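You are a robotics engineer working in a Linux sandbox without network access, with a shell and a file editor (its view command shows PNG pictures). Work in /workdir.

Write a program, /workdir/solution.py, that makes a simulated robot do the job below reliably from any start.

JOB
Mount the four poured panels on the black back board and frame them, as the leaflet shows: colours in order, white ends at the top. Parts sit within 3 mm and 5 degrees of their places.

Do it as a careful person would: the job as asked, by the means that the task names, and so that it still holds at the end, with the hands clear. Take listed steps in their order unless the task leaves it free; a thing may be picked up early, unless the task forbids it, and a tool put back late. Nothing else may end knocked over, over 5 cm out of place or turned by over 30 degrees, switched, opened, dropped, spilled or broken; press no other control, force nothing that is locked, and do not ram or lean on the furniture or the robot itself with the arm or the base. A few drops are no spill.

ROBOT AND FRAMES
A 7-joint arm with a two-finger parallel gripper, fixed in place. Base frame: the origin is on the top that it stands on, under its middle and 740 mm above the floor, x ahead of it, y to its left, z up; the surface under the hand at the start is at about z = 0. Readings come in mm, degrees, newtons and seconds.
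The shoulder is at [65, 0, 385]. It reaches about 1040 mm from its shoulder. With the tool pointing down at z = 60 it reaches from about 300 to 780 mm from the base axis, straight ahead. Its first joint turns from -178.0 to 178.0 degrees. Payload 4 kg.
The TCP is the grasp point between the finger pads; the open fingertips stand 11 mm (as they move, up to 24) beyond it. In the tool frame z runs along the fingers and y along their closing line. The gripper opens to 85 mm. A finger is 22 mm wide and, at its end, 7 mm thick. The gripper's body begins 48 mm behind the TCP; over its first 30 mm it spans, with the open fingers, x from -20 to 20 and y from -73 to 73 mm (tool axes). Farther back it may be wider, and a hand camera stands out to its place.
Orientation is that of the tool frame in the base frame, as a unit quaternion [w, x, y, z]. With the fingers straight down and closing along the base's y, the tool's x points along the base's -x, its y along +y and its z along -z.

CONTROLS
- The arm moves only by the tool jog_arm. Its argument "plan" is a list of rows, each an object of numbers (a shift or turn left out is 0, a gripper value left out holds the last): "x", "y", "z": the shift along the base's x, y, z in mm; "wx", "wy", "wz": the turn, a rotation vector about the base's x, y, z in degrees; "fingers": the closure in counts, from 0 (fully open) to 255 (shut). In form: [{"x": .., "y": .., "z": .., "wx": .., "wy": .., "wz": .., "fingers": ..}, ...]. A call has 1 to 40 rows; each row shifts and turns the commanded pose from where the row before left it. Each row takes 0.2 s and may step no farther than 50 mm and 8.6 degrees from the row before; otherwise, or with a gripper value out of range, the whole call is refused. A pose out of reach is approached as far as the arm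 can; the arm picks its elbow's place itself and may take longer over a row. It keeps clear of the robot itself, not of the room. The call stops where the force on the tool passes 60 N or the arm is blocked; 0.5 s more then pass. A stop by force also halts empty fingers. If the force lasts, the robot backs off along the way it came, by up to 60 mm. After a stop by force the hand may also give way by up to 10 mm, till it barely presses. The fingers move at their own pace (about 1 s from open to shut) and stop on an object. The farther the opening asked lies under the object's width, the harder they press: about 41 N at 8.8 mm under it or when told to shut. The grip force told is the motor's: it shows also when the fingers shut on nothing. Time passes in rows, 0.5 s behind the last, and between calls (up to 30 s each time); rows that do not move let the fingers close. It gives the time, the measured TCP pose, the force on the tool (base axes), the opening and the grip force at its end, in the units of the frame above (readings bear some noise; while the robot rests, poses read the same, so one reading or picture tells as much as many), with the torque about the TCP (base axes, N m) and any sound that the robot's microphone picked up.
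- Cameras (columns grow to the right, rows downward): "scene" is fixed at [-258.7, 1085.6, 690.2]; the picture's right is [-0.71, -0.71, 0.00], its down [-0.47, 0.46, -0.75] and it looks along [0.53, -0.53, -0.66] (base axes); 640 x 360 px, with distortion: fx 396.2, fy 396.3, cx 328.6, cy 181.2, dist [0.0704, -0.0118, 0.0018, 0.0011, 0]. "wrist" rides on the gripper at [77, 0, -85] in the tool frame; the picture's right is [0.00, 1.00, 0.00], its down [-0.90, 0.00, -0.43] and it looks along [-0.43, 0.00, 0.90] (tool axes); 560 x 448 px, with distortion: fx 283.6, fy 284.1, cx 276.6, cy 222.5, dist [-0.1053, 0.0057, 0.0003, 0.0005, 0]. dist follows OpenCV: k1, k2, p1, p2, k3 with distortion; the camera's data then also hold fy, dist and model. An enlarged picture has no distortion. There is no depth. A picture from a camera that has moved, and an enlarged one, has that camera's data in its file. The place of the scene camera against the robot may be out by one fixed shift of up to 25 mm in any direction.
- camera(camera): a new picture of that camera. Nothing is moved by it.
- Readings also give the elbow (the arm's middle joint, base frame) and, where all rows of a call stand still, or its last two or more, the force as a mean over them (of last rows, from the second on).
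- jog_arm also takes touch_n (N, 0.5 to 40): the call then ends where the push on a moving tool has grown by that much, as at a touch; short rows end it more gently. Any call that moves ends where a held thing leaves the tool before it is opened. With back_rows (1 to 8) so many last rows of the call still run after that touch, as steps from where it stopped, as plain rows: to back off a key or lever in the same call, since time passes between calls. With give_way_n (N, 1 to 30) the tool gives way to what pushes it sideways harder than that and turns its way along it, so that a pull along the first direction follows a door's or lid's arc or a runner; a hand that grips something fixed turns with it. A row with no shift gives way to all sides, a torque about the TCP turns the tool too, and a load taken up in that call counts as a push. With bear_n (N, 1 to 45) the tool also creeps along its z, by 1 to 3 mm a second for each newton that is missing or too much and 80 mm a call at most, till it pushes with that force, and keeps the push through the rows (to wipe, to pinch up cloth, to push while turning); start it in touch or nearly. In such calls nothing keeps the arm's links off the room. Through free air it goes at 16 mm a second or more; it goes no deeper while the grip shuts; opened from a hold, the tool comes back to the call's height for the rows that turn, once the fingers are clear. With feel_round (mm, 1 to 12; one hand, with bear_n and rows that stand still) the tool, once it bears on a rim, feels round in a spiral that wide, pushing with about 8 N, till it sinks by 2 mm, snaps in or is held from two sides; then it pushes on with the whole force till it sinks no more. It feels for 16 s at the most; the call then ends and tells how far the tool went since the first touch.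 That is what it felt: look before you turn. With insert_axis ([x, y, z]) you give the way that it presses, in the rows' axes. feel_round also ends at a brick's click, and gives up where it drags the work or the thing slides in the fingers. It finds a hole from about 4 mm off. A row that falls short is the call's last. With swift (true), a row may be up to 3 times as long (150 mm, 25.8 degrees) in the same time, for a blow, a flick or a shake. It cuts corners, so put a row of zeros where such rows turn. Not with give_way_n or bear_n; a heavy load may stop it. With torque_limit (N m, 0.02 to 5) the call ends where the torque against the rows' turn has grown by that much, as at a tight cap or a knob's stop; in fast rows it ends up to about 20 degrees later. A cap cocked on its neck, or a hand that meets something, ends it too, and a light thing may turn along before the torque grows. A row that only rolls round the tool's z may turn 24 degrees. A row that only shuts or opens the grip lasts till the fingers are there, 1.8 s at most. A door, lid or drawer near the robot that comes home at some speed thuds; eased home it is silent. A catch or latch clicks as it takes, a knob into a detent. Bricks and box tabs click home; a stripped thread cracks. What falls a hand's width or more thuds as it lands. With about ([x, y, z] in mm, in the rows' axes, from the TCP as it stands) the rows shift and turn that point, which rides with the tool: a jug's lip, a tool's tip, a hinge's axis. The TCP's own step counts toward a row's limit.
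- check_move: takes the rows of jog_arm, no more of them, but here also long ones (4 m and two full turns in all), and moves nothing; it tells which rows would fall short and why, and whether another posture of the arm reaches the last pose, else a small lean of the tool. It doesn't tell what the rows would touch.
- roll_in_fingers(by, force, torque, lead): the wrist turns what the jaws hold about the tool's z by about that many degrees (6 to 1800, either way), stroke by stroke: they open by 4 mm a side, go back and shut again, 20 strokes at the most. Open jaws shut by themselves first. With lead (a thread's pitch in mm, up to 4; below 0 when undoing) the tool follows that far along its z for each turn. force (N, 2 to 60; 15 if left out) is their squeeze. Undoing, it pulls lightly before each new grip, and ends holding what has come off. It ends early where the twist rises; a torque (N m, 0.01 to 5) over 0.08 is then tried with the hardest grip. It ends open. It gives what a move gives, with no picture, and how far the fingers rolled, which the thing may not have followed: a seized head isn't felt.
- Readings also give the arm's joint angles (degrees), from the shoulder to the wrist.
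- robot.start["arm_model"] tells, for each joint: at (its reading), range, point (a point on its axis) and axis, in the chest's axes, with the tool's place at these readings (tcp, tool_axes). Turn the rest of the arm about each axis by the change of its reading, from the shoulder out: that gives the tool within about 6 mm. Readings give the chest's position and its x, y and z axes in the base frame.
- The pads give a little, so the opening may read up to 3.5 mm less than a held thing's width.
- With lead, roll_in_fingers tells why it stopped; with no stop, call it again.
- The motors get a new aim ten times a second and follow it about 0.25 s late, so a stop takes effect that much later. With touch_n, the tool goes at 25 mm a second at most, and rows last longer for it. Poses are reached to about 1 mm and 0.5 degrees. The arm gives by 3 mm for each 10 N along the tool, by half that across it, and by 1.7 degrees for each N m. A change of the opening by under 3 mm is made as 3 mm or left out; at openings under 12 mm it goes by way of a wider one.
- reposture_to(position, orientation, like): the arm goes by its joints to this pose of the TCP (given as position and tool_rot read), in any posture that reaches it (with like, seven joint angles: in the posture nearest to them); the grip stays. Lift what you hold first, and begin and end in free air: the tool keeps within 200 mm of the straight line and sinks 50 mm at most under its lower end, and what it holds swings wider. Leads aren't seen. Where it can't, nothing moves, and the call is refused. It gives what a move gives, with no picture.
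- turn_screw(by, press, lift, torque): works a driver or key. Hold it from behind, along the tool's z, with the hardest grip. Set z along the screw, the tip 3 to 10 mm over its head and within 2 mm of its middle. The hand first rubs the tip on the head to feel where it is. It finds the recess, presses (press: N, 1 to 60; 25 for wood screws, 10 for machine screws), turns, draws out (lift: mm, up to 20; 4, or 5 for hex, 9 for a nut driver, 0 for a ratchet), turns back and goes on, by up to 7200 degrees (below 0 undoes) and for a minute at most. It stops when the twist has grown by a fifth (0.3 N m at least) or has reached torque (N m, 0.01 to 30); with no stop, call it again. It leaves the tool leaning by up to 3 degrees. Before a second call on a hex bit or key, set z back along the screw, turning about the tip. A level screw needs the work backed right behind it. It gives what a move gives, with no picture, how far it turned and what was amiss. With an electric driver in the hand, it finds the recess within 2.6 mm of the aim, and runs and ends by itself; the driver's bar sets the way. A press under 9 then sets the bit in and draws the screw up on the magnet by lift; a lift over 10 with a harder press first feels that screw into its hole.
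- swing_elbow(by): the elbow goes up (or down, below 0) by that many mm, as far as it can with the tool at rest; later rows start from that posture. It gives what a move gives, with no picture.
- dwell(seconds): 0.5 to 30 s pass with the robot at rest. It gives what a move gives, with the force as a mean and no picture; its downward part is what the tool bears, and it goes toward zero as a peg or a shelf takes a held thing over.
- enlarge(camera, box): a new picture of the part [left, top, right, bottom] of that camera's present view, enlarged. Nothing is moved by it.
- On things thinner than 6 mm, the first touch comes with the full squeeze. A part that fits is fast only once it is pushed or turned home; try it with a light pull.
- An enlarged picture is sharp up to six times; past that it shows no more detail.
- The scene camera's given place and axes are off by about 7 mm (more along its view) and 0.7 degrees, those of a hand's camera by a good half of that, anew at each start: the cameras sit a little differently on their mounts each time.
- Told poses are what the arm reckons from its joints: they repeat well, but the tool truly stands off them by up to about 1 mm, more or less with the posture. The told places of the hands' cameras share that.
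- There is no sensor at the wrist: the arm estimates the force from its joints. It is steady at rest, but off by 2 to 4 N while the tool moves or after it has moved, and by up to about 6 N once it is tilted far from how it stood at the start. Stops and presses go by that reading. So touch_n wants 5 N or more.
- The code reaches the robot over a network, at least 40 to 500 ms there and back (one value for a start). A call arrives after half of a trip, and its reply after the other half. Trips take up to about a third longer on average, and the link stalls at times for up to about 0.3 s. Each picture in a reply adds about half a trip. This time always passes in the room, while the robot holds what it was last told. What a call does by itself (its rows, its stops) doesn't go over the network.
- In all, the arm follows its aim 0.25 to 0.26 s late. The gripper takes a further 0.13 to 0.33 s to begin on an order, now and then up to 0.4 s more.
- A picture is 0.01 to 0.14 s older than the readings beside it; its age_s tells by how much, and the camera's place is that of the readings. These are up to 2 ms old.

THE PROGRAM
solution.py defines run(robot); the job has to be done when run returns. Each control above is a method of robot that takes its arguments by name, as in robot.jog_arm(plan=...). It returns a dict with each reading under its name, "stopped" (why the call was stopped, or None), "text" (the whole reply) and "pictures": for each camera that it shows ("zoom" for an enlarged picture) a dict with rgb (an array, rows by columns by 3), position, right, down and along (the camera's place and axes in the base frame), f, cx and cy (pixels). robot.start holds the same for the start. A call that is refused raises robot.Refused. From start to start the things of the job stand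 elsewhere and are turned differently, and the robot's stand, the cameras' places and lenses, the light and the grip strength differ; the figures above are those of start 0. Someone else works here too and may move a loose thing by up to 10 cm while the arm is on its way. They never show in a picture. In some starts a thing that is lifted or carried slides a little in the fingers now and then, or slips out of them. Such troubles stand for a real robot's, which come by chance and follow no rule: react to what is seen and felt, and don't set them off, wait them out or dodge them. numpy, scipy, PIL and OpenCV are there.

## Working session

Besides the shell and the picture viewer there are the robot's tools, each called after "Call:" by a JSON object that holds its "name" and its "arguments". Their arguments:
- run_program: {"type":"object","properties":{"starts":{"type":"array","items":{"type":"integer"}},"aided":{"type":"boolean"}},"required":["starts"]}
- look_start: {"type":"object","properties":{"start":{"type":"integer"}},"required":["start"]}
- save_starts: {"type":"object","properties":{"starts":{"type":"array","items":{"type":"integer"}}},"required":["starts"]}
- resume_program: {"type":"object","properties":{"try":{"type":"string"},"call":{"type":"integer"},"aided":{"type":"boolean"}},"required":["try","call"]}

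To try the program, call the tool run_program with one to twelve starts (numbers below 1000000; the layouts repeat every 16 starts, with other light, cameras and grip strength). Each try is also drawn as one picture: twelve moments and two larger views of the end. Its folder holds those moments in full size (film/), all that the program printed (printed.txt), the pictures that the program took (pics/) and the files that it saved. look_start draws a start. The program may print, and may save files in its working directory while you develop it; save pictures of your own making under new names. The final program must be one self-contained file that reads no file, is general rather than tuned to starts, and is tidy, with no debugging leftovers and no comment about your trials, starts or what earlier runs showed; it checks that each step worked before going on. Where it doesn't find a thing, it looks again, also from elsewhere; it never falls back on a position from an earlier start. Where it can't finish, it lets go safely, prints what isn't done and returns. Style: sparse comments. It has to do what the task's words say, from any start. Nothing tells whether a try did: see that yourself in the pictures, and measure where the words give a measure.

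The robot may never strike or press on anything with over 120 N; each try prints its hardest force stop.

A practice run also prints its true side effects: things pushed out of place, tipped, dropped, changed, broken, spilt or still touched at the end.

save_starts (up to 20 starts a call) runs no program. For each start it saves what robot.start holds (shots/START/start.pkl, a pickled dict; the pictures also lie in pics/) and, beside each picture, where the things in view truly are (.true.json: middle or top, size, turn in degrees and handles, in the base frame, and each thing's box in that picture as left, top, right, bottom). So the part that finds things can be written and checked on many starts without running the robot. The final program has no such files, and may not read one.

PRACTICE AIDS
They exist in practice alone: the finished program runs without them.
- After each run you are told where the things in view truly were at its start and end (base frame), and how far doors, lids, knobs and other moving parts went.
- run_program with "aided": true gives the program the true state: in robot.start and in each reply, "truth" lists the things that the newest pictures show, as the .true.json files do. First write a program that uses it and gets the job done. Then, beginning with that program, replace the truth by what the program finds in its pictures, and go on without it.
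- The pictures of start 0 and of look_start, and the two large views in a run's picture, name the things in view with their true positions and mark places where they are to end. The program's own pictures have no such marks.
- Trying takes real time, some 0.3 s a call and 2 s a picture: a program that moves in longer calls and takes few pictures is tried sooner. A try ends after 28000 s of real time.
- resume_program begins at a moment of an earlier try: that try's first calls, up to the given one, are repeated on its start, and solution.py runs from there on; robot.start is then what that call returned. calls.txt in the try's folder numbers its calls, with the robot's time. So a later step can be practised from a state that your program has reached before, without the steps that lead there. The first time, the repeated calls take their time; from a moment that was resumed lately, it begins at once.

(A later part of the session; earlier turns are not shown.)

```bash
cd /workdir && sed -n 1,450p r.py
```

```text
# ---------------------------------------------------------------- moving the arm

UPPER_ARM, FOREARM, HAND_LENGTH = 421., 314., 309.5
FOREARM_BALLS = grid(np.linspace(-FOREARM, -70, 4), [0], [0], [55])
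NEAR, FAR = 275., 703.  # distances from shoulder to wrist at which the arm tracks well


class Trouble(Exception):
    """A step did not work; the part in question has to be looked for anew."""


def tool_pose(position, turn, lean=(0., 0.)):
    return twist(np.r_[position, lean, 0]) @ pose(yaw=turn, roll=180)


def turn_of(T):
    """The heading that the tool's x would have with its lean taken out."""
    return np.degrees(np.arctan2(T[1, 0] + T[0, 1], T[0, 0] - T[1, 1]))


def difference(A, B):
    """Shift and turn from pose A to pose B, in the base axes."""
    return np.r_[B[:3, 3] - A[:3, 3], untwist(B @ inv(A))[3:]]


class Arm:
    def __init__(self, robot):
        self.robot = robot
        joints = robot.start['arm_model']['point']
        self.shoulder = np.add(robot.start['chest position'], [*joints[0][:2], joints[1][2]])
        self.read(robot.start)

    def read(self, reply):
        self.tool = np.eye(4)
        self.tool[:3, :3] = Rotation.from_quat(np.roll(reply['tool_rot'], -1)).as_matrix()
        self.tool[:3, 3] = reply['position']
        self.width, self.joints = reply['width'], reply['joint angles']
        return reply['stopped']

    def wrist(self, T):
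        return T[:3, 3] - HAND_LENGTH * T[:3, 2] - self.shoulder

    def bearing(self, point):
        return np.degrees(np.arctan2(point[1] - self.shoulder[1], point[0] - self.shoulder[0]))

    def slack(self, T):
        """How far the wrist is inside its good range."""
        stretch = norm(self.wrist(T))
        return min(FAR - stretch, stretch - NEAR)

    def drawn_in(self, T, limit):
        """The pose moved level toward the robot until the wrist is no farther than this from the shoulder."""
        wrist = self.wrist(T)
        allowed = np.sqrt(max(limit ** 2 - wrist[2] ** 2, 1))
        return shifted(T, wrist * [-1, -1, 0] * max(0, 1 - allowed / norm(wrist[:2])))

    def roll(self, T):
        return wrap(turn_of(T) - self.bearing(self.wrist(T) + self.shoulder))

    def forearm(self, T):
        """A pose at the wrist with its x along the forearm, for the elbow up."""
        w = self.wrist(T)
        stretch, at = norm(w), w + self.shoulder
        corner = np.arccos(np.clip((stretch ** 2 + FOREARM ** 2 - UPPER_ARM ** 2) / (2 * stretch * FOREARM), -1, 1))
        return pose(*at, self.bearing(at), np.degrees(corner - np.arcsin(w[2] / stretch)))

    def bend(self, T):
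        """The angle between forearm and tool; below zero where the wrist would have to flip."""
        along, aside, up = T[:3, 2] @ self.forearm(T)[:3, :3]
        return np.degrees(np.arccos(along)) * np.sign(.2 * abs(aside) - up)

    def path(self, goal, step, bulge=np.zeros(3), window=(0., 1.)):
        """Poses on the way to a goal; the wrist takes the way round that keeps it off its end stops."""
        start = self.tool
        wound = self.joints[6] + wrap(self.roll(start) - self.joints[6])
        yaw = self.roll(goal) - wound
        yaw += wrap(turn_of(goal) - turn_of(start) - yaw)
        rest = untwist(inv(start) @ pose(yaw=-yaw) @ goal)[3:]
        shift = goal[:3, 3] - start[:3, 3]
        count = int(max((norm(shift) + 2 * norm(bulge)) / step, (abs(yaw) / np.ptp(window) + norm(rest)) / 8)) + 1
        limit = max(FAR, norm(self.wrist(start)), norm(self.wrist(goal)))
        poses = []
        for s in np.arange(1, count + 1) / count:
            T = pose(yaw=yaw * ramp(s, *window)) @ start @ twist(np.r_[0, 0, 0, rest * s])
            T[:3, 3] = start[:3, 3] + shift * s + bulge * min(1, 1.6 * np.sin(np.pi * s))
            poses.append(self.drawn_in(T, limit))
        return poses

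    def jog(self, rows, **options):
        """Run rows; tell whether a touch ended them."""
        for start in range(0, len(rows), 40):
            stopped = self.read(self.robot.jog_arm(plan=rows[start:start + 40], **options))
            if stopped and 'touch_n' in options and 'as much as was asked' in stopped:
                return True
            if stopped:
                raise Trouble(stopped)
        return False

    def follow(self, poses, step, **options):
        rows = []
        for A, B in zip([self.tool, *poses], poses):
            d = difference(A, B)
            count = int(max(norm(d[:3]) / min(49, 1.5 * step), norm(d[3:]) / 8.5)) + 1
            rows += [dict(zip(('x', 'y', 'z', 'wx', 'wy', 'wz'), map(float, d / count)))] * count
        return self.jog(rows + [{}], **options)

    def glide(self, goal, step=25., **options):
        return self.follow(self.path(goal, step), step, **options)

    def lift(self, by, step=20.):
        self.glide(shifted(self.tool, (0, 0, by)), step)

    def open_to(self, width):
        self.jog([{'fingers': int(np.clip(round((85.2 - width) / .335), 0, 255))}])


# ---------------------------------------------------------------- the job

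Part = namedtuple('Part', 'kind pose')
Grasp = namedtuple('Grasp', 'hold opening purpose')  # `hold` is the tool's pose on the part

# In the leaflet's order. The board's y points to the top of the picture.
SLOTS = [Part(kind, pose(x, 0, BOARD_THICK + 8, 90)) for kind, x in zip(COLOURS, (-84, -28, 28, 84))]
SLOTS += [Part('long', pose(yaw=yaw) @ pose(0, 87, BOARD_THICK + 11)) for yaw in (0, 180)]
SLOTS += [Part('short', pose(yaw=yaw) @ pose(0, 127, BOARD_THICK + 11)) for yaw in (90, -90)]
PEG_LENGTH = PEG_TOP - BOARD_THICK
HOVER = PEG_LENGTH + 6.5  # clears the pegs even if the part has sunk in the fingers


def corners(kind, T):
    return apply(T, SOLIDS[kind].corners)


def bottom(kind, T):
    return corners(kind, T)[:, 2].min()


def overlap(a, b):
    return min(SOLIDS[p.kind].distance(p.pose, q.pose[:3, 3]) for p, q in ((a, b), (b, a))) < 1


def seated(kind, T, place):
    """Whether a part's holes are down over the pegs of this place."""
    miss = holes(kind, T) - holes(kind, place)
    return norm(miss[:, :2]).max() < 4.5 and miss[:, 2].max() < 4


def way_out(tool):
    """The level direction in which a leaning hand backs away."""
    return -tool[:3, 2] * [1, 1, 0] / norm(tool[:2, 2])


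def pad_axis(grip):
    """Which of a held part's axes runs from pad to pad."""
    return 1 + np.argmax(abs(grip[1, 1:3]))


def squared(grip, width):
    """The grip once the pads have turned and centred the part."""
    across = grip[:3, pad_axis(grip)]
    axis = np.cross(across, [0, np.sign(across[1]), 0])
    pads = pose(z=finger_reach(width) - 6)
    T = pads @ twist(np.r_[0, 0, 0, np.degrees(axis / np.sinc(np.arcsin(norm(axis)) / np.pi))]) @ inv(pads) @ grip
    return shifted(T, (0, -T[1, 3], 0))


def locate_board(view, centre, radius, cell=4., rise=.01):
    """The pose of the board-like thing whose outline fits best, or None."""
    fits = [fit(solid_model(BOARD, outline_only=True), guess, [view], [20, 20, rise, .01, .01, 10], (8, 5, 3, 2, 1))
            for guess in spot_board(view, centre, radius, cell) if norm(guess[:2, 3]) > 280]
    T, evidence = best_fit(fits) if fits else (None, None)
    log('locate_board', [(U[:2, 3], round(heading(U)), round(share(e), 2)) for U, e in fits][:2])  #DEV
    return level(T) if share(evidence) > .5 else None


def board_grey(view, board):
    points = apply(board, grid(range(-110, 111, 10), range(-70, 71, 10), [BOARD_THICK]))
    points = points[view.sees(points)]
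    return tuple(view.grey + np.median(view.tones(points)[1:], axis=1)) if len(points) else view.grey


class Job:
    def __init__(self, robot):
        self.robot, self.arm = robot, Arm(robot)
        self.optics = {camera: (np.eye(4), (0., 0.)) for camera in ('scene', 'wrist')}  # mount and colour cast
        self.board, self.trays = None, []
        self.leaflet, self.leaflet_score = None, 0.
        self.loose = []  # poses in the base frame
        self.mounted = []  # poses on the board
        self.held = None  # pose in the tool frame
        self.sighted = None  # the held part's pose in the wrist camera's frame
        self.failed_grasps = []
        self.last_seen, self.board_lost = None, False

    # ------------------------------------------------------------ pictures

    def view(self, camera='wrist', box=None):
        if box is None:
            picture = self.robot.camera(camera=camera)['pictures'][camera]
        else:
            picture = self.robot.enlarge(camera=camera, box=box)['pictures']['zoom']
        blockers = [(solid, self.arm.tool) for solid in hand_solids(round(self.arm.width))]
        if camera == 'wrist' and self.leaflet is not None:
            blockers.append((LEAFLET, self.leaflet))
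        return View(picture, *self.optics[camera], blockers)

    def look_at(self, point, distance, roll=0., aside=0.):
        """Bring the wrist camera over a point, or as near to that as the reach and the surroundings allow."""
        inward = np.zeros(3)
        if self.leaflet is not None:
            inward = (self.board[:3, 3] + 100 * self.leaflet[:3, 0] - point) * [1, 1, 0]
        options = []
        for back in (0, 50, 100, 160):
            aim = point + inward * back / max(norm(inward), 160)
            bearing = self.arm.bearing(aim)
            for turn, lean, nearer in grid([roll, 0], range(0, 51, 5), [0, 40, 80]):
                T = tool_pose(np.zeros(3), bearing + turn, -lean * pose(yaw=bearing)[:2, 1])
                T[:3, 3] = aim - T[:3, :3] @ (CAMERA + [0, aside, 0] + (distance - nearer) * np.array([-.17, 0, .985]))
                lacking = max(0, -self.margin(T)) + max(0, 100 - T[2, 3]) + max(0, self.astray(T[:3, 3]) - 30) / 3
                options.append((.7 * back + abs(turn - roll) + lean + nearer / 2 + 8 * lacking, T))
        self.travel(min(options, key=first)[1])
        return self.view()

    # ------------------------------------------------------------ keeping clear

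    def on_board(self):
        return [Part(kind, self.board @ place) for kind, place in self.mounted]

    def in_hand(self):
        return Part(self.held.kind, self.arm.tool @ self.held.pose)

    def bodies(self):
        return [(SOLIDS[kind], T) for kind, T in self.on_board() + self.loose]

    def supports(self):
        return [(TRAY, T) for T in self.trays] + [(BOARD, self.board)]

    def astray(self, point):
        """How far a point lies outside the trays and the board."""
        if len(self.trays) < 2:
            return 0.
        return min(solid.distance(T, [*point[:2], 5]) for solid, T in self.supports())

    def is_open_table(self, point):
        """Whether a part can lie here: near the trays or the board, and not under the leaflet."""
        return self.astray(point) < 130 and (self.leaflet is None or LEAFLET.distance(self.leaflet, point) > 12)

    def room(self, T, load=None):
        """How much room a tool pose leaves to the leaflet and to the robot itself."""
        room = [norm(self.arm.wrist(T)) - NEAR]
        if self.leaflet is not None:
            for U, balls in ((T, HAND_BALLS), (self.arm.forearm(T), FOREARM_BALLS)):
                room.append((LEAFLET.distance(self.leaflet, apply(U, balls[:, :3])) - balls[:, 3]).min() - 18)
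            if load:
                room.append(LEAFLET.distance(self.leaflet, corners(load.kind, T @ load.pose)).min() - 25)
        return min(room)

    def margin(self, T, load=None):
        return min(self.room(T, load), self.arm.slack(T))

    def clearance(self, points):
        """The points' least distance from the table and from all that lies on it."""
        things = self.bodies() + self.supports()
        if BOARD.distance(self.board, points).min() < 20:
            things += [(PEG, self.board @ pose(*at)) for at in PEGS]
        return min(points[:, 2].min(), *(solid.distance(T, points).min() for solid, T in things))

    def travel(self, goal):
        """Go to a pose by the shortest way that keeps the hand and its load off the leaflet."""
        step = 28. if self.held else 40.
        away = np.zeros(3) if self.leaflet is None else self.leaflet[:3, 0]
        wanted = min(0, self.room(self.arm.tool, self.held), max(-14, self.room(goal, self.held))) - 8
        detours = sorted(grid([0, 35, 70, 120, 190], [0, 60, 130, 220]), key=lambda d: d @ [1, 3 if self.held else .6])
        best = None
        for (out, rise), window in itertools.product(detours, ((0, 1), (0, .55), (.45, 1), (.3, .7))):
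            poses = self.arm.path(goal, step, out * away + [0, 0, rise], window)
            room = min(self.room(T, self.held) for T in poses)
            if best is None or room > min(best[0] + 3, wanted):
                best = room, poses
                how = out, rise, window  #DEV
            if room > wanted:
                break
        log('travel room %.0f' % best[0], how)  #DEV
        if best[0] < wanted - 8:
            raise Trouble('there is no way past the leaflet')
        self.arm.follow(best[1], step)
        if norm(goal[:3, 3] - self.arm.tool[:3, 3]) > 25:
            raise Trouble('the arm fell short')

    def carrying_height(self):
        return max([PEG_TOP] + [corners(*part)[:, 2].max() for part in self.on_board() + self.loose]) + 10

    def rise(self, height):
        if self.arm.tool[2, 3] < height - 5:
            goal = shifted(self.arm.tool, (0, 0, height - self.arm.tool[2, 3]))
            self.arm.glide(self.arm.drawn_in(goal, FAR + 12), 35.)

    # ------------------------------------------------------------ the board and its surroundings

    def get_bearings(self):
        """Find the board, calibrate the cameras on it and note where the trays and the leaflet stand."""
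        scene = self.view('scene')
        self.rise(310)
        for bearing in (None, 45, 10, 80, -25, 115, -60):
            if bearing is None:
                guess = locate_board(scene, (400, 330), 520, 5.)
            else:
                point = self.arm.shoulder * [1, 1, 0] + 520 * pose(yaw=bearing)[:3, 0]
                guess = locate_board(self.look_at(point, 440), point, 300, rise=10)
                scene = self.view('scene')
            if guess is not None:
                self.board = guess
                self.read_scene(scene)
                if self.calibrate():
                    break
        else:
            raise Trouble('the back board was not found')
        self.read_scene(scene)
        if self.leaflet is None or len(self.trays) < 2:
            self.read_scene(self.view('scene'))
        # The board has no mark: its top is the side toward the leaflet or, if it lies crosswise, the reader's left.
        if self.leaflet is not None and (self.leaflet @ pose(yaw=45))[:2, 0] @ self.board[:2, 1] > 0:
            self.board = self.board @ pose(yaw=180)
        log('board', self.board[:2, 3], heading(self.board), 'mount', untwist(self.optics['wrist'][0]), 'grey', self.optics['wrist'][1])  #DEV

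    def read_scene(self, scene):
        seen = locate_board(scene, self.board[:2, 3], 220, 5.)
        if seen is not None and norm(difference(self.board, self.same_way_up(seen)) * [1, 1, 1, 0, 0, 10]) < 120:
            scene.set_mount(inv(scene.told) @ shifted(scene.pose, self.board[:3, 3] - seen[:3, 3]))
        scene.grey = board_grey(scene, self.board)
        self.optics['scene'] = inv(scene.told) @ scene.pose, scene.grey
        self.leaflet_score = 0.
        self.watch_leaflet(scene)
        self.trays = max(spot_trays(scene, self.board[:2, 3], 560), self.trays, key=len)
        log('trays', [T[:2, 3] for T in self.trays])  #DEV

    def watch_leaflet(self, scene):
        """Keep the clearest sighting of the leaflet, unless it has plainly moved."""
        score, T, stayed = spot_leaflet(scene, self.board, self.leaflet if self.leaflet_score else None)
        log('leaflet %.2f stayed %.2f best %.2f' % (score, stayed, self.leaflet_score), T[:2, 3], heading(T))  #DEV
        if score > max(.13, min(self.leaflet_score, stayed + .06)):
            self.leaflet, self.leaflet_score = T, score

    def calibrate(self):
        """Work out the wrist camera's true mount from views of the board; tell whether they agree."""
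        side = np.sign(self.arm.joints[6]) or 1
        self.optics['wrist'] = np.eye(4), (0., 0.)
        views, fits, error = [], [], 0.
        for distance, roll, aside in ((380, 100, 0), (360, 0, 120), (360, 0, -120), (290, -90, 0), (250, 0, 0)):
            view = self.look_at(self.board[:3, 3], distance, roll * side, aside)
            seen = locate_board(view, self.board[:2, 3], 280, 3., rise=10)
            if seen is None and not views:
                return False
            guesses = [self.board] * bool(views) + ([] if seen is None else [self.same_way_up(seen)])
            view = self.view(box=view.box(np.vstack([apply(T, BOARD.corners) for T in guesses]), 12))
            T, evidence = best_fit(
                fit(board_model(), shifted(guess, (0, 0, z)), [view], [10, 10, 10, 2, 2, 3], (5, 3, 2, 1, .5, .3))
                for guess in guesses for z in (0, -8, 8))
            log('cal view', share(evidence), untwist(inv(self.board) @ T))  #DEV
            if evidence is not None and share(evidence, on_pegs(evidence)) > .5:
                views.append(view)
                fits.append((T, evidence))
                mount, self.board, error = calibrate(views, fits)
                self.optics['wrist'] = mount, board_grey(view, self.board)
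                log('cal error', error, untwist(mount))  #DEV
        return len(views) > 3 and error < .25

    def same_way_up(self, T):
        return T if T[:2, 0] @ self.board[:2, 0] > 0 else T @ pose(yaw=180)

    def fit_board(self, view, guesses=()):
        """The board as this view shows it, near its known pose or one of the guesses."""
        model, leeway = board_model(self.mounted), [4, 4, .5, .1, .1, 2]
        T, evidence = fit(model, self.board, [view], leeway, (2., 1., .5, .3))
        if share(evidence) < .75:
            T, evidence = best_fit([(T, evidence)] + [fit(model, guess, [view], leeway, (6., 4., 2., 1., .5, .3))
                                                      for guess in (self.board, *guesses)])
        log('fit_board', untwist(inv(self.board) @ T), 'share %.2f' % share(evidence))  #DEV
        self.board_lost = share(evidence) < .55
        if self.board_lost:
            raise Trouble('the back board is not where it was')
        self.board = level(T)
        return T

    def find_board_again(self):
        centre = self.board[:3, 3]
        for distance, roll in ((380, 0), (430, 60), (430, -60)):
            view = self.look_at(centre, distance, roll)
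            seen = locate_board(view, centre, 320, 3.)
            guesses = [] if seen is None else [self.same_way_up(seen)]
            for kind, place in self.mounted[:len(COLOURS)]:
                for _, guess in spot_parts(view, kind, centre, 300, count=1):
                    guesses.append(level(identify(kind, guess, [view], thorough=False)[1] @ inv(place)))
            with suppress(Trouble):
                return self.fit_board(view, guesses)
        raise Trouble('the back board was not found again')

    # ------------------------------------------------------------ finding loose parts

    def missing(self, kind):
        return sum(slot.kind == kind for slot in SLOTS) - sum(part.kind == kind for part in self.mounted)

    def take_stock(self, view, centre, wanted=None):
        """Bring the list of loose parts up to date with what a view shows around a point."""
        found = []
        for kind in filter(self.missing, SOLIDS):
            for _, guess in spot_parts(view, kind, centre, 250, count=2 if kind in COLOURS else 5):
                if kind == wanted or not any(overlap(Part(kind, guess), part) for part in self.on_board()):
                    value, T = identify(kind, guess, [view], thorough=kind == wanted)
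                    if T[2, 3] > 0 and self.is_open_table(T[:3, 3]):
                        found.append((value + .1 * (kind == wanted), Part(kind, T)))
        log('stock', [(p.kind, round(v, 2), p.pose[:3, 3].round()) for v, p in found if v > .25])  #DEV
        found = [part for value, part in sorted(found, key=first, reverse=True) if value > .4]
        found += [part for part in self.loose
                  if norm(part.pose[:2, 3] - centre[:2]) > 150 or not view.sees(corners(*part)).all()]
        self.loose = []
        for part in found:
            lacking = sum(other.kind == part.kind for other in self.loose) < self.missing(part.kind)
            if lacking and not any(overlap(part, other) for other in self.loose + self.on_board()):
                self.loose.append(part)

    def survey(self, point, wanted=None):
        point = np.r_[point[:2], 15.]
        view = self.look_at(point, 380)
        self.take_stock(view, point, wanted)
        for i, tray in enumerate(self.trays):
            if norm(tray[:2, 3] - point[:2]) < 100:
                model = solid_model(TRAY, self.bodies(), outline_only=True)
                T, evidence = best_fit(fit(model, guess, [view], (20, 20, .5, .1, .1, 10), (8, 5, 3, 2, 1))
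                                       for guess in [tray] + spot_trays(view, point, 300)[:1])
                log('tray', untwist(inv(tray) @ T), share(evidence))  #DEV
                if share(evidence) > .5:
                    self.trays[i] = level(T)

    def hiding_places(self):
        yield from [] if self.last_seen is None else [self.last_seen]
        yield from sorted((T[:3, 3] for T in self.trays), key=lambda point: norm(point - self.arm.tool[:3, 3]))
        yield self.board[:3, 3]
        for angle in range(0, 360, 45):
            point = self.board[:3, 3] + 300 * pose(yaw=angle)[:3, 0]
            if 300 < norm((point - self.arm.shoulder)[:2]) < 860 and self.is_open_table(point):
                yield point

    def nearest(self, kind, point):
        parts = [part for part in self.loose if part.kind == kind]
        return min(parts, key=lambda part: norm(part.pose[:2, 3] - point[:2]), default=None)

    def forget(self, part):
```

```bash
cd /workdir && sed -n 451,889p r.py
```

```text
        self.loose = [other for other in self.loose if other is not part]

    def examine(self, part):
        """The part as close views show it, with those views; None if it is not there."""
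        kind = part.kind
        for distance in (340, 400) if kind == 'long' else (280, 340):
            centre = part.pose[:3, 3]
            view = self.look_at(centre, distance)
            self.take_stock(view, centre)
            seen = self.nearest(kind, centre)
            if seen is not None and norm(seen.pose[:3, 3] - centre) < 120:
                part = seen
                self.forget(seen)
            if view.sees(corners(*part)).all():
                break
        views = [self.view(box=view.box(corners(*part), 14))]
        value, T = identify(kind, part.pose, views, self.bodies())
        log('find', kind, 'grade %.2f' % value, T[:3, 3], 'yaw %.1f slope %.1f' % (heading(T), slope(T)))  #DEV
        if value > .3 and (value < .6 or slope(T) > 1):  # one view does not tell how a fallen part lies
            roll = (heading(T) - self.arm.bearing(T[:3, 3]) + 90) % 180 - 90
            for aside in (-150, 150):
                views.append(self.view(box=self.look_at(T[:3, 3], 270, roll, aside).box(corners(kind, T), 14)))
            value, T = identify(kind, T, views, self.bodies())
            log('refind', kind, 'grade %.2f' % value, T[:3, 3], 'yaw %.1f slope %.1f' % (heading(T), slope(T)))  #DEV
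        if value < .5 or any(overlap(Part(kind, T), other) for other in self.on_board()):
            return None
        if kind == 'long' and any(identify('short', T @ pose(x), views, thorough=False)[0] > value + .1
                                  for x in (-40, 40)):
            return None
        if kind not in COLOURS or quarter_turns(T) % 2:
            T = holes_down(kind, T, views)
        return Part(kind, T), views

    def find(self, kind):
        """A loose part of this kind and close views of it."""
        for place in itertools.chain([None], self.hiding_places()):
            if place is not None:
                self.survey(place, kind)
            for _ in range(2):
                part = self.nearest(kind, self.arm.shoulder)
                if part is not None:
                    self.last_seen = part.pose[:3, 3]
                    self.forget(part)
                    found = self.examine(part)
                    if found:
                        return found
        raise Trouble('the part was not found')

    # ------------------------------------------------------------ picking up

    def grasps(self, part, purpose):
        """Holds on a part, as (cost, hold, opening), that suit this purpose."""
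        kind, T = part
        half, (width, height) = size(kind)[0] / 2, section(kind, T)
        pitches, rolls, skews = [0, -5, 5, -10, 10, -15, 15], [0], [0]
        if purpose == 'mount':  # a rail's end has to stay in view
            offsets, gaps = {'long': [35, 47, 59], 'short': [0, 12, 24]}.get(kind, [0, -12, 12, -24, 24]), [3, 5.5]
        elif purpose == 'turn over':
            offsets = {'long': [45, 71, 97], 'short': [45, 71]}.get(kind, [0, -25, 25])
            gaps, pitches = [height - 9.6], [0, -20, 20]
        else:
            offsets, gaps = np.array([0, -1, 1, -2, 2, -3, 3]) * (half - 20) / 3, np.linspace(2.5, height - 6.5, 5)
            pitches = range(-10, 51, 10)
            rolls = [0, -4, 4, -8, 8, -12, 12] if kind in COLOURS else [0, -5, 5, -10, 10, -15, 15, -20, 20]
            skews = [0, -10, 10, -20, 20, -30, 30] if kind in COLOURS else [0]
        lying = pose(roll=-90 * quarter_turns(T))
        for flip, pitch, roll, skew in grid([0, 180], pitches, rolls, skews):
            hand = pose(yaw=skew, roll=180 + roll) @ pose(pitch=pitch)
            opening = min(85, width + 15 + .9 * abs(skew) + .3 * abs(roll))
            # The gap is that between the part's underside and the higher fingertip.
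            depth = height / 2 + width / 2 * abs(hand[2, 1]) - 11 * abs(hand[2, 0])
            hand = lying @ pose(z=-depth, yaw=flip) @ hand @ pose(z=-finger_reach(width))
            cost = abs(pitch) * (.5 if purpose == 'bring nearer' else 1) + abs(roll) + 1.5 * abs(skew)
            for along, gap in grid(offsets, gaps):
                hold = shifted(hand, lying[:3, :3] @ [-along if flip else along, 0, gap])
                self.why = flip, along, pitch, roll, skew, gap  #DEV
                yield cost + .35 * abs(along - offsets[0]) + 50 * (gap - gaps[0]) / height, hold, opening

    def plan_grasp(self, part, slot):
        """A grasp from which the part can be mounted or righted, else one good enough to bring it nearer."""
        kind, T = part
        if kind in COLOURS and quarter_turns(T) == 2:
            raise Trouble('a panel lies face down')
        for purpose, least_slack in (('turn over' if quarter_turns(T) else 'mount', 0), ('bring nearer', -10)):
            options = []
            for cost, hold, opening in self.grasps(part, purpose):
                tool = T @ hold
                slack = self.arm.slack(tool)
                if slack < least_slack:
                    continue
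                wound = abs(self.arm.roll(tool))
                if purpose == 'mount':
                    placed = self.board @ slot.pose @ hold
                    wound = max(wound, abs(self.arm.roll(placed)))
                    mitre_edge_on = kind not in COLOURS and abs(abs(apply(hold, CAMERA)[0]) - size(kind)[0] / 2) < 13
                    cost += 3 * max(0, 5 - self.margin(placed)) + 15 * mitre_edge_on
                elif purpose == 'turn over':
                    try:
                        cost += self.tipping_spot(Part(kind, inv(hold)), T)[0]
                    except Trouble:
                        continue
                cost += 2 * max(0, 3 - slack) + .05 * wound + max(0, wound - 135)
                cost += 30 * sum(norm(difference(tool, failed)) < 10 for failed in self.failed_grasps)
                options.append((cost, hold, opening))
                whys[id(hold)] = self.why  #DEV
            for cost, hold, widest in sorted(options, key=first):
                for opening in (widest, widest - 7):
                    tool = T @ hold
                    stroke = (apply(tool, hand_skin(round(width))) for width in (opening, section(kind, T)[0]))
                    if self.margin(tool) > -12 and all(self.clearance(skin) > 1.4 for skin in stroke):
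                        log('grasp', purpose, whys[id(hold)], 'opening', opening, 'cost %.0f slack %.0f roll %.0f margin %.0f' % (cost, self.arm.slack(tool), self.arm.roll(tool), self.margin(tool)))  #DEV
                        return Grasp(hold, opening, purpose)
        raise Trouble('no grasp reaches the part')

    def pick(self, part, earlier, grasp):
        """Take up a part that was found in earlier views, checking on the way down that it has not been moved."""
        def look_again(T):
            views = [self.view()] + earlier * (not lies_flat(T))
            T, evidence = fit(solid_model(SOLIDS[kind], self.bodies()), T, views, leeway_of(T, lies_flat(T)), FINE)
            log('hover', untwist(inv(part.pose) @ T), 'share %.2f' % end_to_end(evidence))  #DEV
            if end_to_end(evidence) < (.52 if grasp.purpose == 'mount' else .38):
                raise Trouble('the part has been moved')
            return T

        kind, T = part
        closing = (T @ grasp.hold)[:3, 1]
        up = np.array([0, 0, 1.]) - closing[2] * closing
        self.travel(shifted(T @ grasp.hold, 85 * up))
        self.arm.open_to(grasp.opening)
        T = look_again(T)
        self.arm.glide(shifted(T @ grasp.hold, 25 * up))
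        T = look_again(T)
        goal = T @ grasp.hold
        self.arm.glide(goal, 5., touch_n=8)
        short = max(0, self.arm.tool[2, 3] - goal[2, 3])
        if short > 5:
            raise Trouble('the fingers met something')
        if norm(difference(self.arm.tool, goal)) > 2:
            self.arm.glide(shifted(goal, (0, 0, 2 * short)), 3.)
        log('at grasp', untwist(inv(goal) @ self.arm.tool))  #DEV
        T = look_again(T)
        self.arm.open_to(0)
        width = section(kind, T)[0]
        if not width - 4 < self.arm.width < (grasp.opening - 3 if grasp.purpose == 'bring nearer' else width + 2.5):
            self.arm.open_to(grasp.opening)
            raise Trouble('the fingers did not close on the part')
        self.held, self.sighted = Part(kind, squared(inv(self.arm.tool) @ T, width)), None
        self.arm.lift(max(15, self.carrying_height() - bottom(kind, T)), 10.)
        self.check_hold(self.view())

    def check_hold(self, view):
        """Measure how the part sits in the fingers, in which it may have slid; tell whether it was seen."""
        def attempt(guess, leeway, spreads=FINE):
            T, evidence = fit(solid_model(SOLIDS[kind]), guess, [view], rolled(leeway, pad_axis(grip) - 1), spreads)
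            return end_to_end(evidence), T

        kind, grip = self.held
        before = self.in_hand().pose if self.sighted is None else view.pose @ self.sighted
        best = attempt(before, (2, 1.5, .4, .1, .1, 1))
        sunk, T = attempt(shifted(before, (0, 0, -6)), (.5, 1, 1, .1, .3, 1))
        how = 'steady %.2f sunk %.2f' % (best[0], sunk)  #DEV
        if self.sighted is not None:
            kept = attempt(before, [.02] * 6, [.3])[0]
            how += ' kept %.2f' % kept  #DEV
            best = max(best, (kept + .08, before), key=first)
            sunk += .13 * (kept < sunk - .2)
        best = max(best, (sunk - .1, T), key=first)
        pads = self.arm.tool @ pose(z=finger_reach(self.arm.width) - 6)
        for x, z, pitch in grid([0, -8, 8, -16, 16, -26, 26, -38, 38], [0, 5], [0, -5, 5, -12, 12]):
            if best[0] < .66:
                guess = pads @ pose(z=z, pitch=pitch) @ inv(pads) @ before @ pose(x)
                value, T = attempt(guess, (6, 1.5, 3, .1, 4, 1.5))
                best = max(best, (value - .14, T), key=first)
        log('hold %.2f' % best[0], how, 'SLID' * int(abs(untwist(inv(before) @ best[1])).max() > 1.7), untwist(inv(before) @ best[1]))  #DEV
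        if best[0] > .5:
            self.held, self.sighted = Part(kind, inv(self.arm.tool) @ best[1]), inv(view.pose) @ best[1]
        view.blockers.append((SOLIDS[kind], self.in_hand().pose))
        return best[0] > .5

    # ------------------------------------------------------------ putting down

    def free_spot(self, load, options, hand_is_free):
        """The cheapest of these (cost, pose) places that has room for a held part and for the hand."""
        def total(option):
            tool = option[1] @ inv(load.pose)
            bend = self.arm.bend(tool)
            return option[0] + max(0, 25 - bend, bend - 95) + max(0, abs(self.arm.roll(tool)) - 115)

        others = self.bodies() + [(BOARD, self.board)]
        for (spacing, margin), (cost, T) in itertools.product(((22, 0), (12, -10)), sorted(options, key=total)):
            tool, skin = T @ inv(load.pose), apply(T, SOLIDS[load.kind].skin)
            if (self.arm.bend(tool) > 10 and self.margin(tool, load) > margin
                    and all(solid.distance(U, skin).min() > spacing for solid, U in others) and hand_is_free(tool)):
                log('spot cost %.0f' % total((cost, T)), T[:3, 3], heading(T), 'bend %.0f roll %.0f' % (self.arm.bend(tool), self.arm.roll(tool)), 'wrist', self.arm.wrist(tool) + self.arm.shoulder)  #DEV
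                return total((cost, T)) - 3 * margin, T
        raise Trouble('there is no free spot for the part')

    def carry_over(self, T):
        height = self.carrying_height() + 3 - bottom(self.held.kind, T)
        self.travel(self.arm.drawn_in(shifted(T, (0, 0, height)) @ inv(self.held.pose), FAR + 5))

    def set_down(self):
        """Lay the held part on a free spot of a tray where the upright hand reaches it."""
        def hand_is_free(tool):
            return self.clearance(apply(tool, hand_skin(round(self.arm.width + 14)))) > 0

        kind, now = self.in_hand()
        lying = pose(z=TRAY_TOP + section(kind, now)[1] / 2, roll=90 * quarter_turns(now))
        slack = 150 if quarter_turns(now) else 25  # to turn it over, the hand may have to lean at either end
        options = []
        for tray in self.trays:
            for x, y, yaw in grid(range(-140, 141, 20), range(-100, 101, 20), range(0, 360, 15)):
                on_tray = pose(x, y, 0, yaw) @ lying
                overhang = (abs(corners(kind, on_tray)[:, :2]) - [150, 110]).max()
                if overhang < (0 if kind in COLOURS else 25):
                    T = tray @ on_tray
                    cost = .05 * norm(T[:3, 3] - now[:3, 3]) + .1 * abs(wrap(heading(T) - heading(now)))
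                    cost += .3 * max(0, overhang) + max(0, slack - self.arm.slack(tool_pose(T[:3, 3] + [0, 0, 16], 0)))
                    options.append((cost, T))
        self.carry_over(self.free_spot(self.held, options, hand_is_free)[1])
        self.check_hold(self.view())
        self.lower()

    def tipping_spot(self, load, now):
        """Where to set a part down rolled, so that it falls on its next face. On a rail, the fingers clear the tray."""
        def hand_is_free(tool):
            skin = apply(tool, hand_skin(round(width + 4)))
            swept = np.vstack([skin + back * way_out(tool) for back in (0, 20, 40)])
            swept[:, 2] = swept[:, 2].clip(min=5)  # it skims the table in any case
            return abs(self.arm.roll(tool)) < 135 and self.room(tool) > 10 and self.clearance(swept) > 3

        kind, turns, gripped = load.kind, quarter_turns(now), inv(load.pose)[0, 3]
        width, height = section(kind, now)
        angle = 33 + .6 * np.degrees(np.arctan2(width, height))
        leaning = pose(yaw=0 if gripped > 0 else 180, roll=90 * turns + (-angle if turns == 1 else angle))
        leaning = pose(-abs(gripped), 0, TRAY_TOP - bottom(kind, leaning)) @ leaning
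        bearings = [self.arm.bearing(T[:3, 3]) for T in self.trays + [self.board]]
        options = []
        for tray, side in itertools.product(self.trays, range(0, 360, 90)):
            depth, breadth = (120, 160) if side % 180 else (160, 120)
            beyonds = [-45, -80, -115] if kind in COLOURS else [12, 20]
            for beyond, along, skew in grid(beyonds, range(-breadth, breadth + 1, 20), range(-72, 73, 12)):
                on_tray = pose(yaw=side) @ pose(depth + beyond, along, 0, skew) @ leaning
                T = tray @ on_tray
                inside = abs(corners(kind, on_tray) if kind in COLOURS else on_tray[:3, 3])[..., :2] < [144, 104]
                # The arm stays between the trays: nothing is known of the room beyond them.
                bearing = self.arm.bearing(self.arm.wrist(T @ inv(load.pose)) + self.arm.shoulder)
                if inside.all() and min(bearings) < bearing < max(bearings):
                    options.append((.03 * norm(T[:3, 3] - now[:3, 3]) + .2 * abs(skew), T))
        return self.free_spot(load, options, hand_is_free)

    def turn_over(self):
        now = self.in_hand().pose
        _, T = self.tipping_spot(self.held, now)
        self.carry_over(level(T) @ pose(roll=90 * quarter_turns(now)))
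        self.carry_over(T)
        self.check_hold(self.view())
        self.arm.lift(TRAY_TOP + 6 - bottom(*self.in_hand()), 10.)
        self.arm.glide(shifted(self.arm.tool, (0, 0, TRAY_TOP - 1 - bottom(*self.in_hand()))), 1.5, touch_n=6)
        self.let_go(self.arm.width + 4, 40 * way_out(self.arm.tool))  # the upper fingertip draws it over

    def lower(self):
        """Lower the held part until it rests on something, and let go."""
        kind, T = self.in_hand()
        free = self.clearance(apply(T, SOLIDS[kind].skin))
        if free > 8:
            self.arm.lift(6 - free, 10.)
        self.arm.glide(shifted(self.arm.tool, (0, 0, -bottom(*self.in_hand()) - 3)), 2., touch_n=6)
        self.let_go(self.arm.width + 14)

    def let_go(self, opening, retreat=None):
        part, self.held = self.in_hand(), None
        self.loose.append(part)
        self.last_seen = part.pose[:3, 3]
        self.arm.open_to(opening)
        if retreat is not None:
            self.arm.glide(shifted(self.arm.tool, retreat), 4.)
        self.rise(110)

    def free_hand(self):
        """Put down whatever the hand still holds, and get clear."""
        for put_down in (self.set_down, self.lower):
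            if self.held:
                with suppress(Trouble):
                    self.arm.open_to(0)
                    if self.arm.width > 8:
                        self.arm.lift(max(0, self.carrying_height() - bottom(*self.in_hand())), 8.)
                        put_down()
        if self.held:
            self.let_go(self.arm.width + 14)
        self.rise(110)
        if self.arm.width < 80:
            self.arm.open_to(85)

    # ------------------------------------------------------------ mounting

    def sight(self):
        """Measure the held part and the board in one picture."""
        view = self.view()
        if not self.check_hold(view):
            raise Trouble('the part has shifted in the fingers')
        return self.fit_board(view)

    def line_up(self, slot, dx, dy):
        """Bring the holes just over their pegs."""
        for _ in range(5):
            goal = self.sight() @ slot.pose @ pose(dx, dy, HOVER)
            miss = holes(slot.kind, goal) - holes(*self.in_hand())
            log('miss', miss.ravel())  #DEV
            if norm(miss[:, :2]).max() < .5 and abs(miss[:, 2]).max() < 1.3:
                return
            self.arm.glide(goal @ inv(self.held.pose), 8.)

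    def height_over(self, slot):
        return (inv(self.board @ slot.pose) @ self.in_hand().pose)[2, 3]

    def mount_part(self, slot):
        def over(out, up):
            return self.board @ slot.pose @ pose(0, out, up) @ inv(self.held.pose)

        self.travel(over(0 if slot.kind in COLOURS else 22, self.carrying_height() - BOARD_THICK))
        self.sight()
        out = 2 if slot.kind == 'short' else 0  # past the mitres of the long rails
        self.arm.glide(over(out, self.height_over(slot)))
        self.arm.glide(over(out, HOVER), 5., touch_n=8)
        for dx, dy in ((0, 0), (0, 0), (1.2, 0), (-1.2, 0), (0, 1), (0, -1), (2.3, 0), (-2.3, 0)):
            self.line_up(slot, dx, dy)
            for force in (6, 9):
                if self.height_over(slot) > 3:
                    self.arm.glide(shifted(self.arm.tool, (0, 0, -self.height_over(slot) - 4)), 1.5, touch_n=force)
                    log('push', force, 'height %.1f' % self.height_over(slot))  #DEV
            if self.height_over(slot) < PEG_LENGTH - 1.5:
                break
            self.arm.lift(HOVER + 1 - self.height_over(slot), 4.)
        else:
            raise Trouble('the part does not go onto its pegs')
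        self.held = None
        self.mounted.append(slot)
        self.arm.open_to(self.arm.width + 6)
        self.free_hand()

    def inspect(self, slots):
        """Look at mounted parts from two sides; those that do not sit on their pegs count as loose again."""
        middle = np.mean([slot.pose[:3, 3] for slot in slots], 0)
        views, boards = [], []
        for side in (-1, 1):
            point = apply(self.board, middle * .6 + side * np.array([45, 45, 0]))
            views.append(self.look_at(point, 270 if len(slots) == 1 else 320))
            boards.append(self.fit_board(views[-1]))
        for view, seen in zip(views, boards):
            view.set_mount(inv(view.told) @ self.board @ inv(seen) @ view.pose)
        for slot in slots:
            rest = [part for part in self.mounted if part is not slot]
            place = self.board @ slot.pose
            model = solid_model(SOLIDS[slot.kind], [(SOLIDS[kind], self.board @ T) for kind, T in rest])
            tilt = np.degrees(PEG_LENGTH / 2 / HOLE_X[slot.kind])
            fits = [fit(model, place @ pose(z=z, pitch=pitch), views, (3, 3, 3, 1, 2, 2), FINE)
                    for z, pitch in ((0, 0), (PEG_LENGTH / 2, tilt), (PEG_LENGTH / 2, -tilt), (PEG_LENGTH, 0))]
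            T, evidence = max(fits, key=lambda f: share(f[1]) + .04 * (f is fits[0]))
            log('inspect', slot.kind, untwist(inv(place) @ T), 'error %.1f' % norm(holes(slot.kind, T) - holes(slot.kind, place)).max(), [share(e) for _, e in fits], 'colour %.2f' % colour_share(slot.kind, T, views))  #DEV
            if share(evidence) < .5 or not seated(slot.kind, T, place):
                self.mounted = rest
                self.loose.append(Part(slot.kind, T))

    # ------------------------------------------------------------ the whole

    def is_mounted(self, slot):
        return any(part is slot for part in self.mounted)

    def fetch(self, slot):
        """Take a part of the slot's kind one step on: nearer, upright or onto its pegs."""
        part, views = self.find(slot.kind)
        if seated(slot.kind, part.pose, self.board @ slot.pose):
            self.mounted.append(slot)
            return
        self.watch_leaflet(self.view('scene'))
        try:
            grasp = self.plan_grasp(part, slot)
            self.failed_grasps.append(part.pose @ grasp.hold)
            self.pick(part, views, grasp)
        finally:
            if not self.held:
                self.loose.append(part)
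        self.failed_grasps.pop()
        if grasp.purpose == 'mount':
            self.mount_part(slot)
        elif grasp.purpose == 'turn over':
            self.turn_over()
        else:
            self.set_down()

    def keep_trying(self, step, tries):
        """Repeat a step until it tells that it has worked."""
        reason = 'a part does not stay on its pegs'
        for _ in range(tries):
            try:
                self.free_hand()
                if self.board_lost:
                    self.find_board_again()
                if step():
                    return
            except (Trouble, self.robot.Refused) as trouble:
                log('TROUBLE', trouble)  #DEV
                reason = trouble
        raise Trouble(reason)

    def fill(self, slot):
        if not self.is_mounted(slot):
            self.fetch(slot)
        if self.is_mounted(slot):
            self.inspect([slot])
        return self.is_mounted(slot)

    def work(self):
        self.keep_trying(lambda: self.get_bearings() or True, 2)
        for tray in sorted(self.trays, key=lambda T: self.arm.bearing(T[:3, 3])):
            self.keep_trying(lambda: self.survey(tray[:3, 3]) or True, 2)
        for _ in range(3):
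            for slot in SLOTS:
                if not self.is_mounted(slot):
                    log('=====', slot.kind)  #DEV
                    self.keep_trying(lambda: self.fill(slot), 12)
            self.keep_trying(lambda: self.inspect(SLOTS) or True, 3)
            if len(self.mounted) == len(SLOTS):
                return


def run(robot):
    job = Job(robot)
    try:
        job.work()
    except Trouble as trouble:
        print('Stopped:', trouble)
    with suppress(Trouble, robot.Refused):
        job.free_hand()
        job.rise(200)
    undone = [slot.kind + (' panel' if slot.kind in COLOURS else ' rail') for slot in SLOTS if not job.is_mounted(slot)]
    print('Not mounted: ' + ', '.join(undone) if undone else 'All four panels are mounted and framed.')
whys = {}  #DEV
```

```bash
cd /workdir && sed -n 318,360p v.py; cat h.py dev.py dev_drop.py build.sh sm.sh mkres.py
```

```text
    def score(mean):
        return mean(0, -155, 155, -115, 115) - np.mean(rim(mean, 0, 165, 125, 20), 0)

    layers = lambda light, a, b: [np.maximum(likeness('tray', a, b), likeness('long', a, b))]
    found = scan(view, centre, radius, TRAY_TOP, layers, score, range(0, 180, 3), cell, count=12)
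    trays = []
    for value, T in found:
        if value > .45 and all(norm(T[:2, 3] - U[:2, 3]) > 220 for U in trays):
            trays.append(shifted(T, (0, 0, -TRAY_TOP)))
    return trays[:2]


def spot_leaflet(view, board, known=None):
    """Score and pose of the likeliest white sheet near the board, and the best score close to the known pose."""
    def sheet(across, up):
        return np.array([[-135 * u / 297, a, 265 * u / 297] for a in across for u in up])

    wide, high = np.linspace(-190, 190, 9), np.linspace(20, 277, 7)
    inner = np.vstack([sheet(wide, [5, 292]), sheet([-205, 205], high)])
    outer = np.vstack([sheet(wide, [-7, 304]), sheet([-217, 217], high)])
    drawing = sheet(np.linspace(85, 175, 8), np.linspace(35, 65, 3))

    def best(candidates):
        turn = np.exp(1j * np.radians(candidates[:, 2:]))

        def tones(points):
            flat = candidates[:, :1] + 1j * candidates[:, 1:2] + turn * (points[:, 0] + 1j * points[:, 1])
            return view.tones(np.dstack([flat.real, flat.imag, 0 * flat.real + points[:, 2]]))

        light, a, b = tones(inner)
        value = np.clip(light - tones(outer)[0], -.2, .25).mean(1) - .3 * ramp(np.hypot(a, b), .15, .3).mean(1)
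        value += .1 * ramp(np.hypot(*tones(drawing)[1:]), .15, .4).mean(1)
        return value.max(), candidates[value.argmax()]

    steps = np.arange(-500, 501, 10)
    places = grid(steps, steps)
    found = []
    for yaw in range(0, 360, 4):
        behind, aside = (places @ pose(yaw=yaw + 180)[:2, :2]).T
        near = places[(behind > 60) & (behind < 420) & (abs(aside) < 320)] + board[:2, 3]
        facing = (view.eye[:2] - near.mean(0)) @ pose(yaw=yaw)[:2, 0] > 0
        if facing and (known is None or abs(wrap(yaw - heading(known))) < 45):
            found.append(best(np.c_[near, np.full(len(near), yaw)]))
import re,sys,pickle
exec(open('/workdir/solution.py').read())
_LOG=sys.stdout
class Run:
    def __init__(s,d):
        s.d='runs/'+d; s.calls=pickle.load(open(s.d+'/rec.pkl','rb')); s.log=open(s.d+'/log.txt').read()
        m=re.search(r'^board \[(.*?)\] (\S+) mount \[(.*?)\] grey \((.*?)\)',s.log,re.M)
        if m:
            f=lambda t:np.array([float(x) for x in t.replace(',',' ').split()])
            s.board=pose(*f(m[1]),0,float(m[2])); s.mount=twist(f(m[3])); s.grey=tuple(f(m[4]))
        else: s.mount=np.eye(4); s.grey=(0,0)
    def reply(s,i):
        r=dict(s.calls[i][2])
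        if r.get('pictures'): r['pictures']={k:dict(p,rgb=cv2.imdecode(p['rgb'],1)) for k,p in r['pictures'].items()}
        return r
    def job(s,i):
        class R: start=s.reply(0)
        j=Job(R); j.optics['wrist']=s.mount,s.grey; j.board=getattr(s,'board',None)
        j.arm.read([c[2] for c in s.calls[:i+1] if 'position' in c[2]][-1]); return j
    def view(s,i):
        j=s.job(i); (k,p),=s.reply(i)['pictures'].items()
        return View(p,blockers=[(so,j.arm.tool) for so in hand_solids(round(j.arm.width))]) if k=='scene' else View(p,s.mount,s.grey,[(so,j.arm.tool) for so in hand_solids(round(j.arm.width))])
def draw(view,models,s=2,crop=None,gain=1.):
    im=cv2.resize(np.clip(view.rgb*gain,0,255).astype(np.uint8),None,fx=s,fy=s,interpolation=cv2.INTER_CUBIC)
    for (model,T),c in zip(models,[(0,255,0),(255,0,0),(0,255,255),(255,0,255)]*5):
        if isinstance(model,Solid): model=solid_model(model)
        mid,half,w=model(view,T)
        for m,h in zip(mid,half):
            a,b=((view.project(apply(T,[m-h*.3,m+h*.3]))+.5)*s-.5)*16
            cv2.line(im,tuple(a.astype(int)),tuple(b.astype(int)),c,1,cv2.LINE_AA,4)
    if crop: im=im[int(crop[1]*s):int(crop[3]*s),int(crop[0]*s):int(crop[2]*s)]
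    return im
def side(ims,name='t1.png'):
    h=max(len(i) for i in ims); cv2.imwrite(name,np.hstack([np.pad(i,((0,h-len(i)),(0,4),(0,0))) for i in ims])[...,::-1])


# ---- dev only
import pickle, traceback, time as _time
np.set_printoptions(precision=2, suppress=True, linewidth=200)
_LOG = None
def log(*a):
    def f(x):
        if isinstance(x, (float, np.floating)): return '%.2f' % x
        if isinstance(x, (list, tuple)): return '(' + ', '.join(f(y) for y in x) + ')'
        return str(x)
    print(*[f(x) for x in a], file=_LOG, flush=True)
class _Rec:
    def __init__(s, robot):
        s._r = robot; s.start = robot.start; s.Refused = robot.Refused; s.calls = [('start', {}, s._strip(robot.start))]; s.t = _time.process_time()
    def _strip(s, r):
        r = dict(r); r.pop('text', None)
        if r.get('pictures'): r['pictures'] = {k: dict(p, rgb=cv2.imencode('.png', np.asarray(p['rgb']))[1]) for k, p in r['pictures'].items()}
        return r
    def __getattr__(s, name):
        def call(**k):
            r = getattr(s._r, name)(**k); s.calls.append((name, k, s._strip(r)))
            if 'position' in r and name != 'check_move':
                extra = {a: b for a, b in r.items() if a not in ('stopped', 'text', 'clock', 'position', 'tool_rot', 'force', 'ft_torque', 'width', 'grasp_force', 'joint angles', 'elbow', "joints allow a turn about the tool's z of", 'chest position', 'chest axes', 'truth', 'pictures', 'mean force')}
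                log('   #%d' % (len(s.calls) - 1), name[:3], len(k.get('plan', [])), {a: b for a, b in k.items() if a != 'plan'} or '', 't', r['clock'], str(r['position']), 'F', str(r['force']), 'w', r['width'], r['grasp_force'], 'J', str([int(x) for x in r['joint angles']]), 'Ez', int(r['elbow'][2]), (r['stopped'] or '')[:90], extra or '')
            else: log('   #%d' % (len(s.calls) - 1), name, k.get('box', k.get('camera')))
            return r
        return call
_run = run
def run(robot):
    global _LOG
    _LOG = open('log.txt', 'w'); rec = _Rec(robot)
    try: _run(rec)
    except Exception:
        log(traceback.format_exc()); print(traceback.format_exc()[-600:])
    finally:
        log('cpu', _time.process_time() - rec.t); pickle.dump(rec.calls, open('rec.pkl', 'wb'))

# ---- dev test: let go of parts at random points of the carry
_mount, _jog = Job.mount_part, Arm.jog
def mount_part(self, slot):
    if not hasattr(self, 'rng'):
        self.rng = np.random.default_rng(int(abs(self.optics['wrist'][0][0, 3]) * 1e4)); self.dropped = set()
    if id(slot) not in self.dropped and self.rng.random() < (.35 if slot.kind in COLOURS else .7):
        self.arm.drop = self.rng.random()
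    self.dropped.add(id(slot))
    return _mount(self, slot)
def jog(self, rows, **options):
    at, self.drop = getattr(self, 'drop', None), None
    if at is None: return _jog(self, rows, **options)
    k = int(at * (len(rows) - 1)); rows = [dict(r) for r in rows[:k + 3]]
    rows[k]['fingers'] = int((85.2 - self.width - 8) / .335)
    _jog(self, rows)
    raise Trouble('test drop %.2f at %s' % (at, self.tool[:3, 3].round()))
Job.mount_part, Arm.jog = mount_part, jog
#!/bin/bash
cd /workdir
if [ "$1" = final ]; then cat v.py r.py | grep -v '#DEV$' > solution.py; else cat v.py r.py dev.py > solution.py; fi
python3 -m py_compile solution.py && wc -l solution.py
#!/bin/bash
# summary of runs: sm.sh 011
for d in runs/$1_*; do echo "== $d $(grep -c '^   #' $d/log.txt) calls; pushes $(grep -c '^push' $d/log.txt); sights $(grep -c '^miss' $d/log.txt); insp $(grep '^inspect' $d/log.txt | tail -8 | sed 's/.*error \([0-9.]*\).*/\1/' | tr '\n' ' ')"; awk '/^=====/{k=$2} /^TROUBLE|^grasp False|^set_down|Error|out of reach|heard|^roll_over|^push.*height ([4-9]|1[0-9])\./{print "   " k ": " substr($0,1,'${2:-130}')}' $d/log.txt | head -${3:-14}; done
# mkres.py RUN N_MOUNTED N_STOP : dev build for resume_program, with the state taken from that run's log
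import sys,re
log=open('runs/%s/log.txt'%sys.argv[1]).read()
f=lambda t:[float(x) for x in t.replace(',',' ').split()]
m=re.search(r'^board \[(.*?)\] (\S+) mount \[(.*?)\] grey \((.*?)\)',log,re.M)
head=log[:m.start()]
lf=re.findall(r'^leaflet .*\[(.*?)\] (\S+)',head,re.M)[-1]
hook='''
def _work(self):
    self.board = pose(*%r, 0, %r); self.optics['wrist'] = twist(np.array(%r)), %r
    self.leaflet = pose(*%r, 0, %r); self.mounted = SLOTS[:%s]
    self.rise(200); self.look_at(self.board[:3, 3] * [1.3, .6, 1], 380)
    self.watch_leaflet = lambda scene: None
    self.trays = spot_trays(self.view('scene'), self.board[:2, 3], 560)
    for _ in range(2):
        for tray in sorted(self.trays, key=lambda T: self.arm.bearing(T[:3, 3])):
            self.keep_trying(lambda: self.survey(tray[:3, 3]) or True, 2)
    for slot in SLOTS[:%s]:
        if not self.is_mounted(slot):
            log('=====', slot.kind)
            self.keep_trying(lambda: self.fill(slot), 6)
Job.work = _work
'''%(f(m[1]),float(m[2]),f(m[3]),tuple(f(m[4])),f(lf[0]),float(lf[1]),sys.argv[2],sys.argv[3])
open('solution.py','w').write(''.join(open(x).read() for x in ('v.py','r.py','dev.py'))+hook)
```

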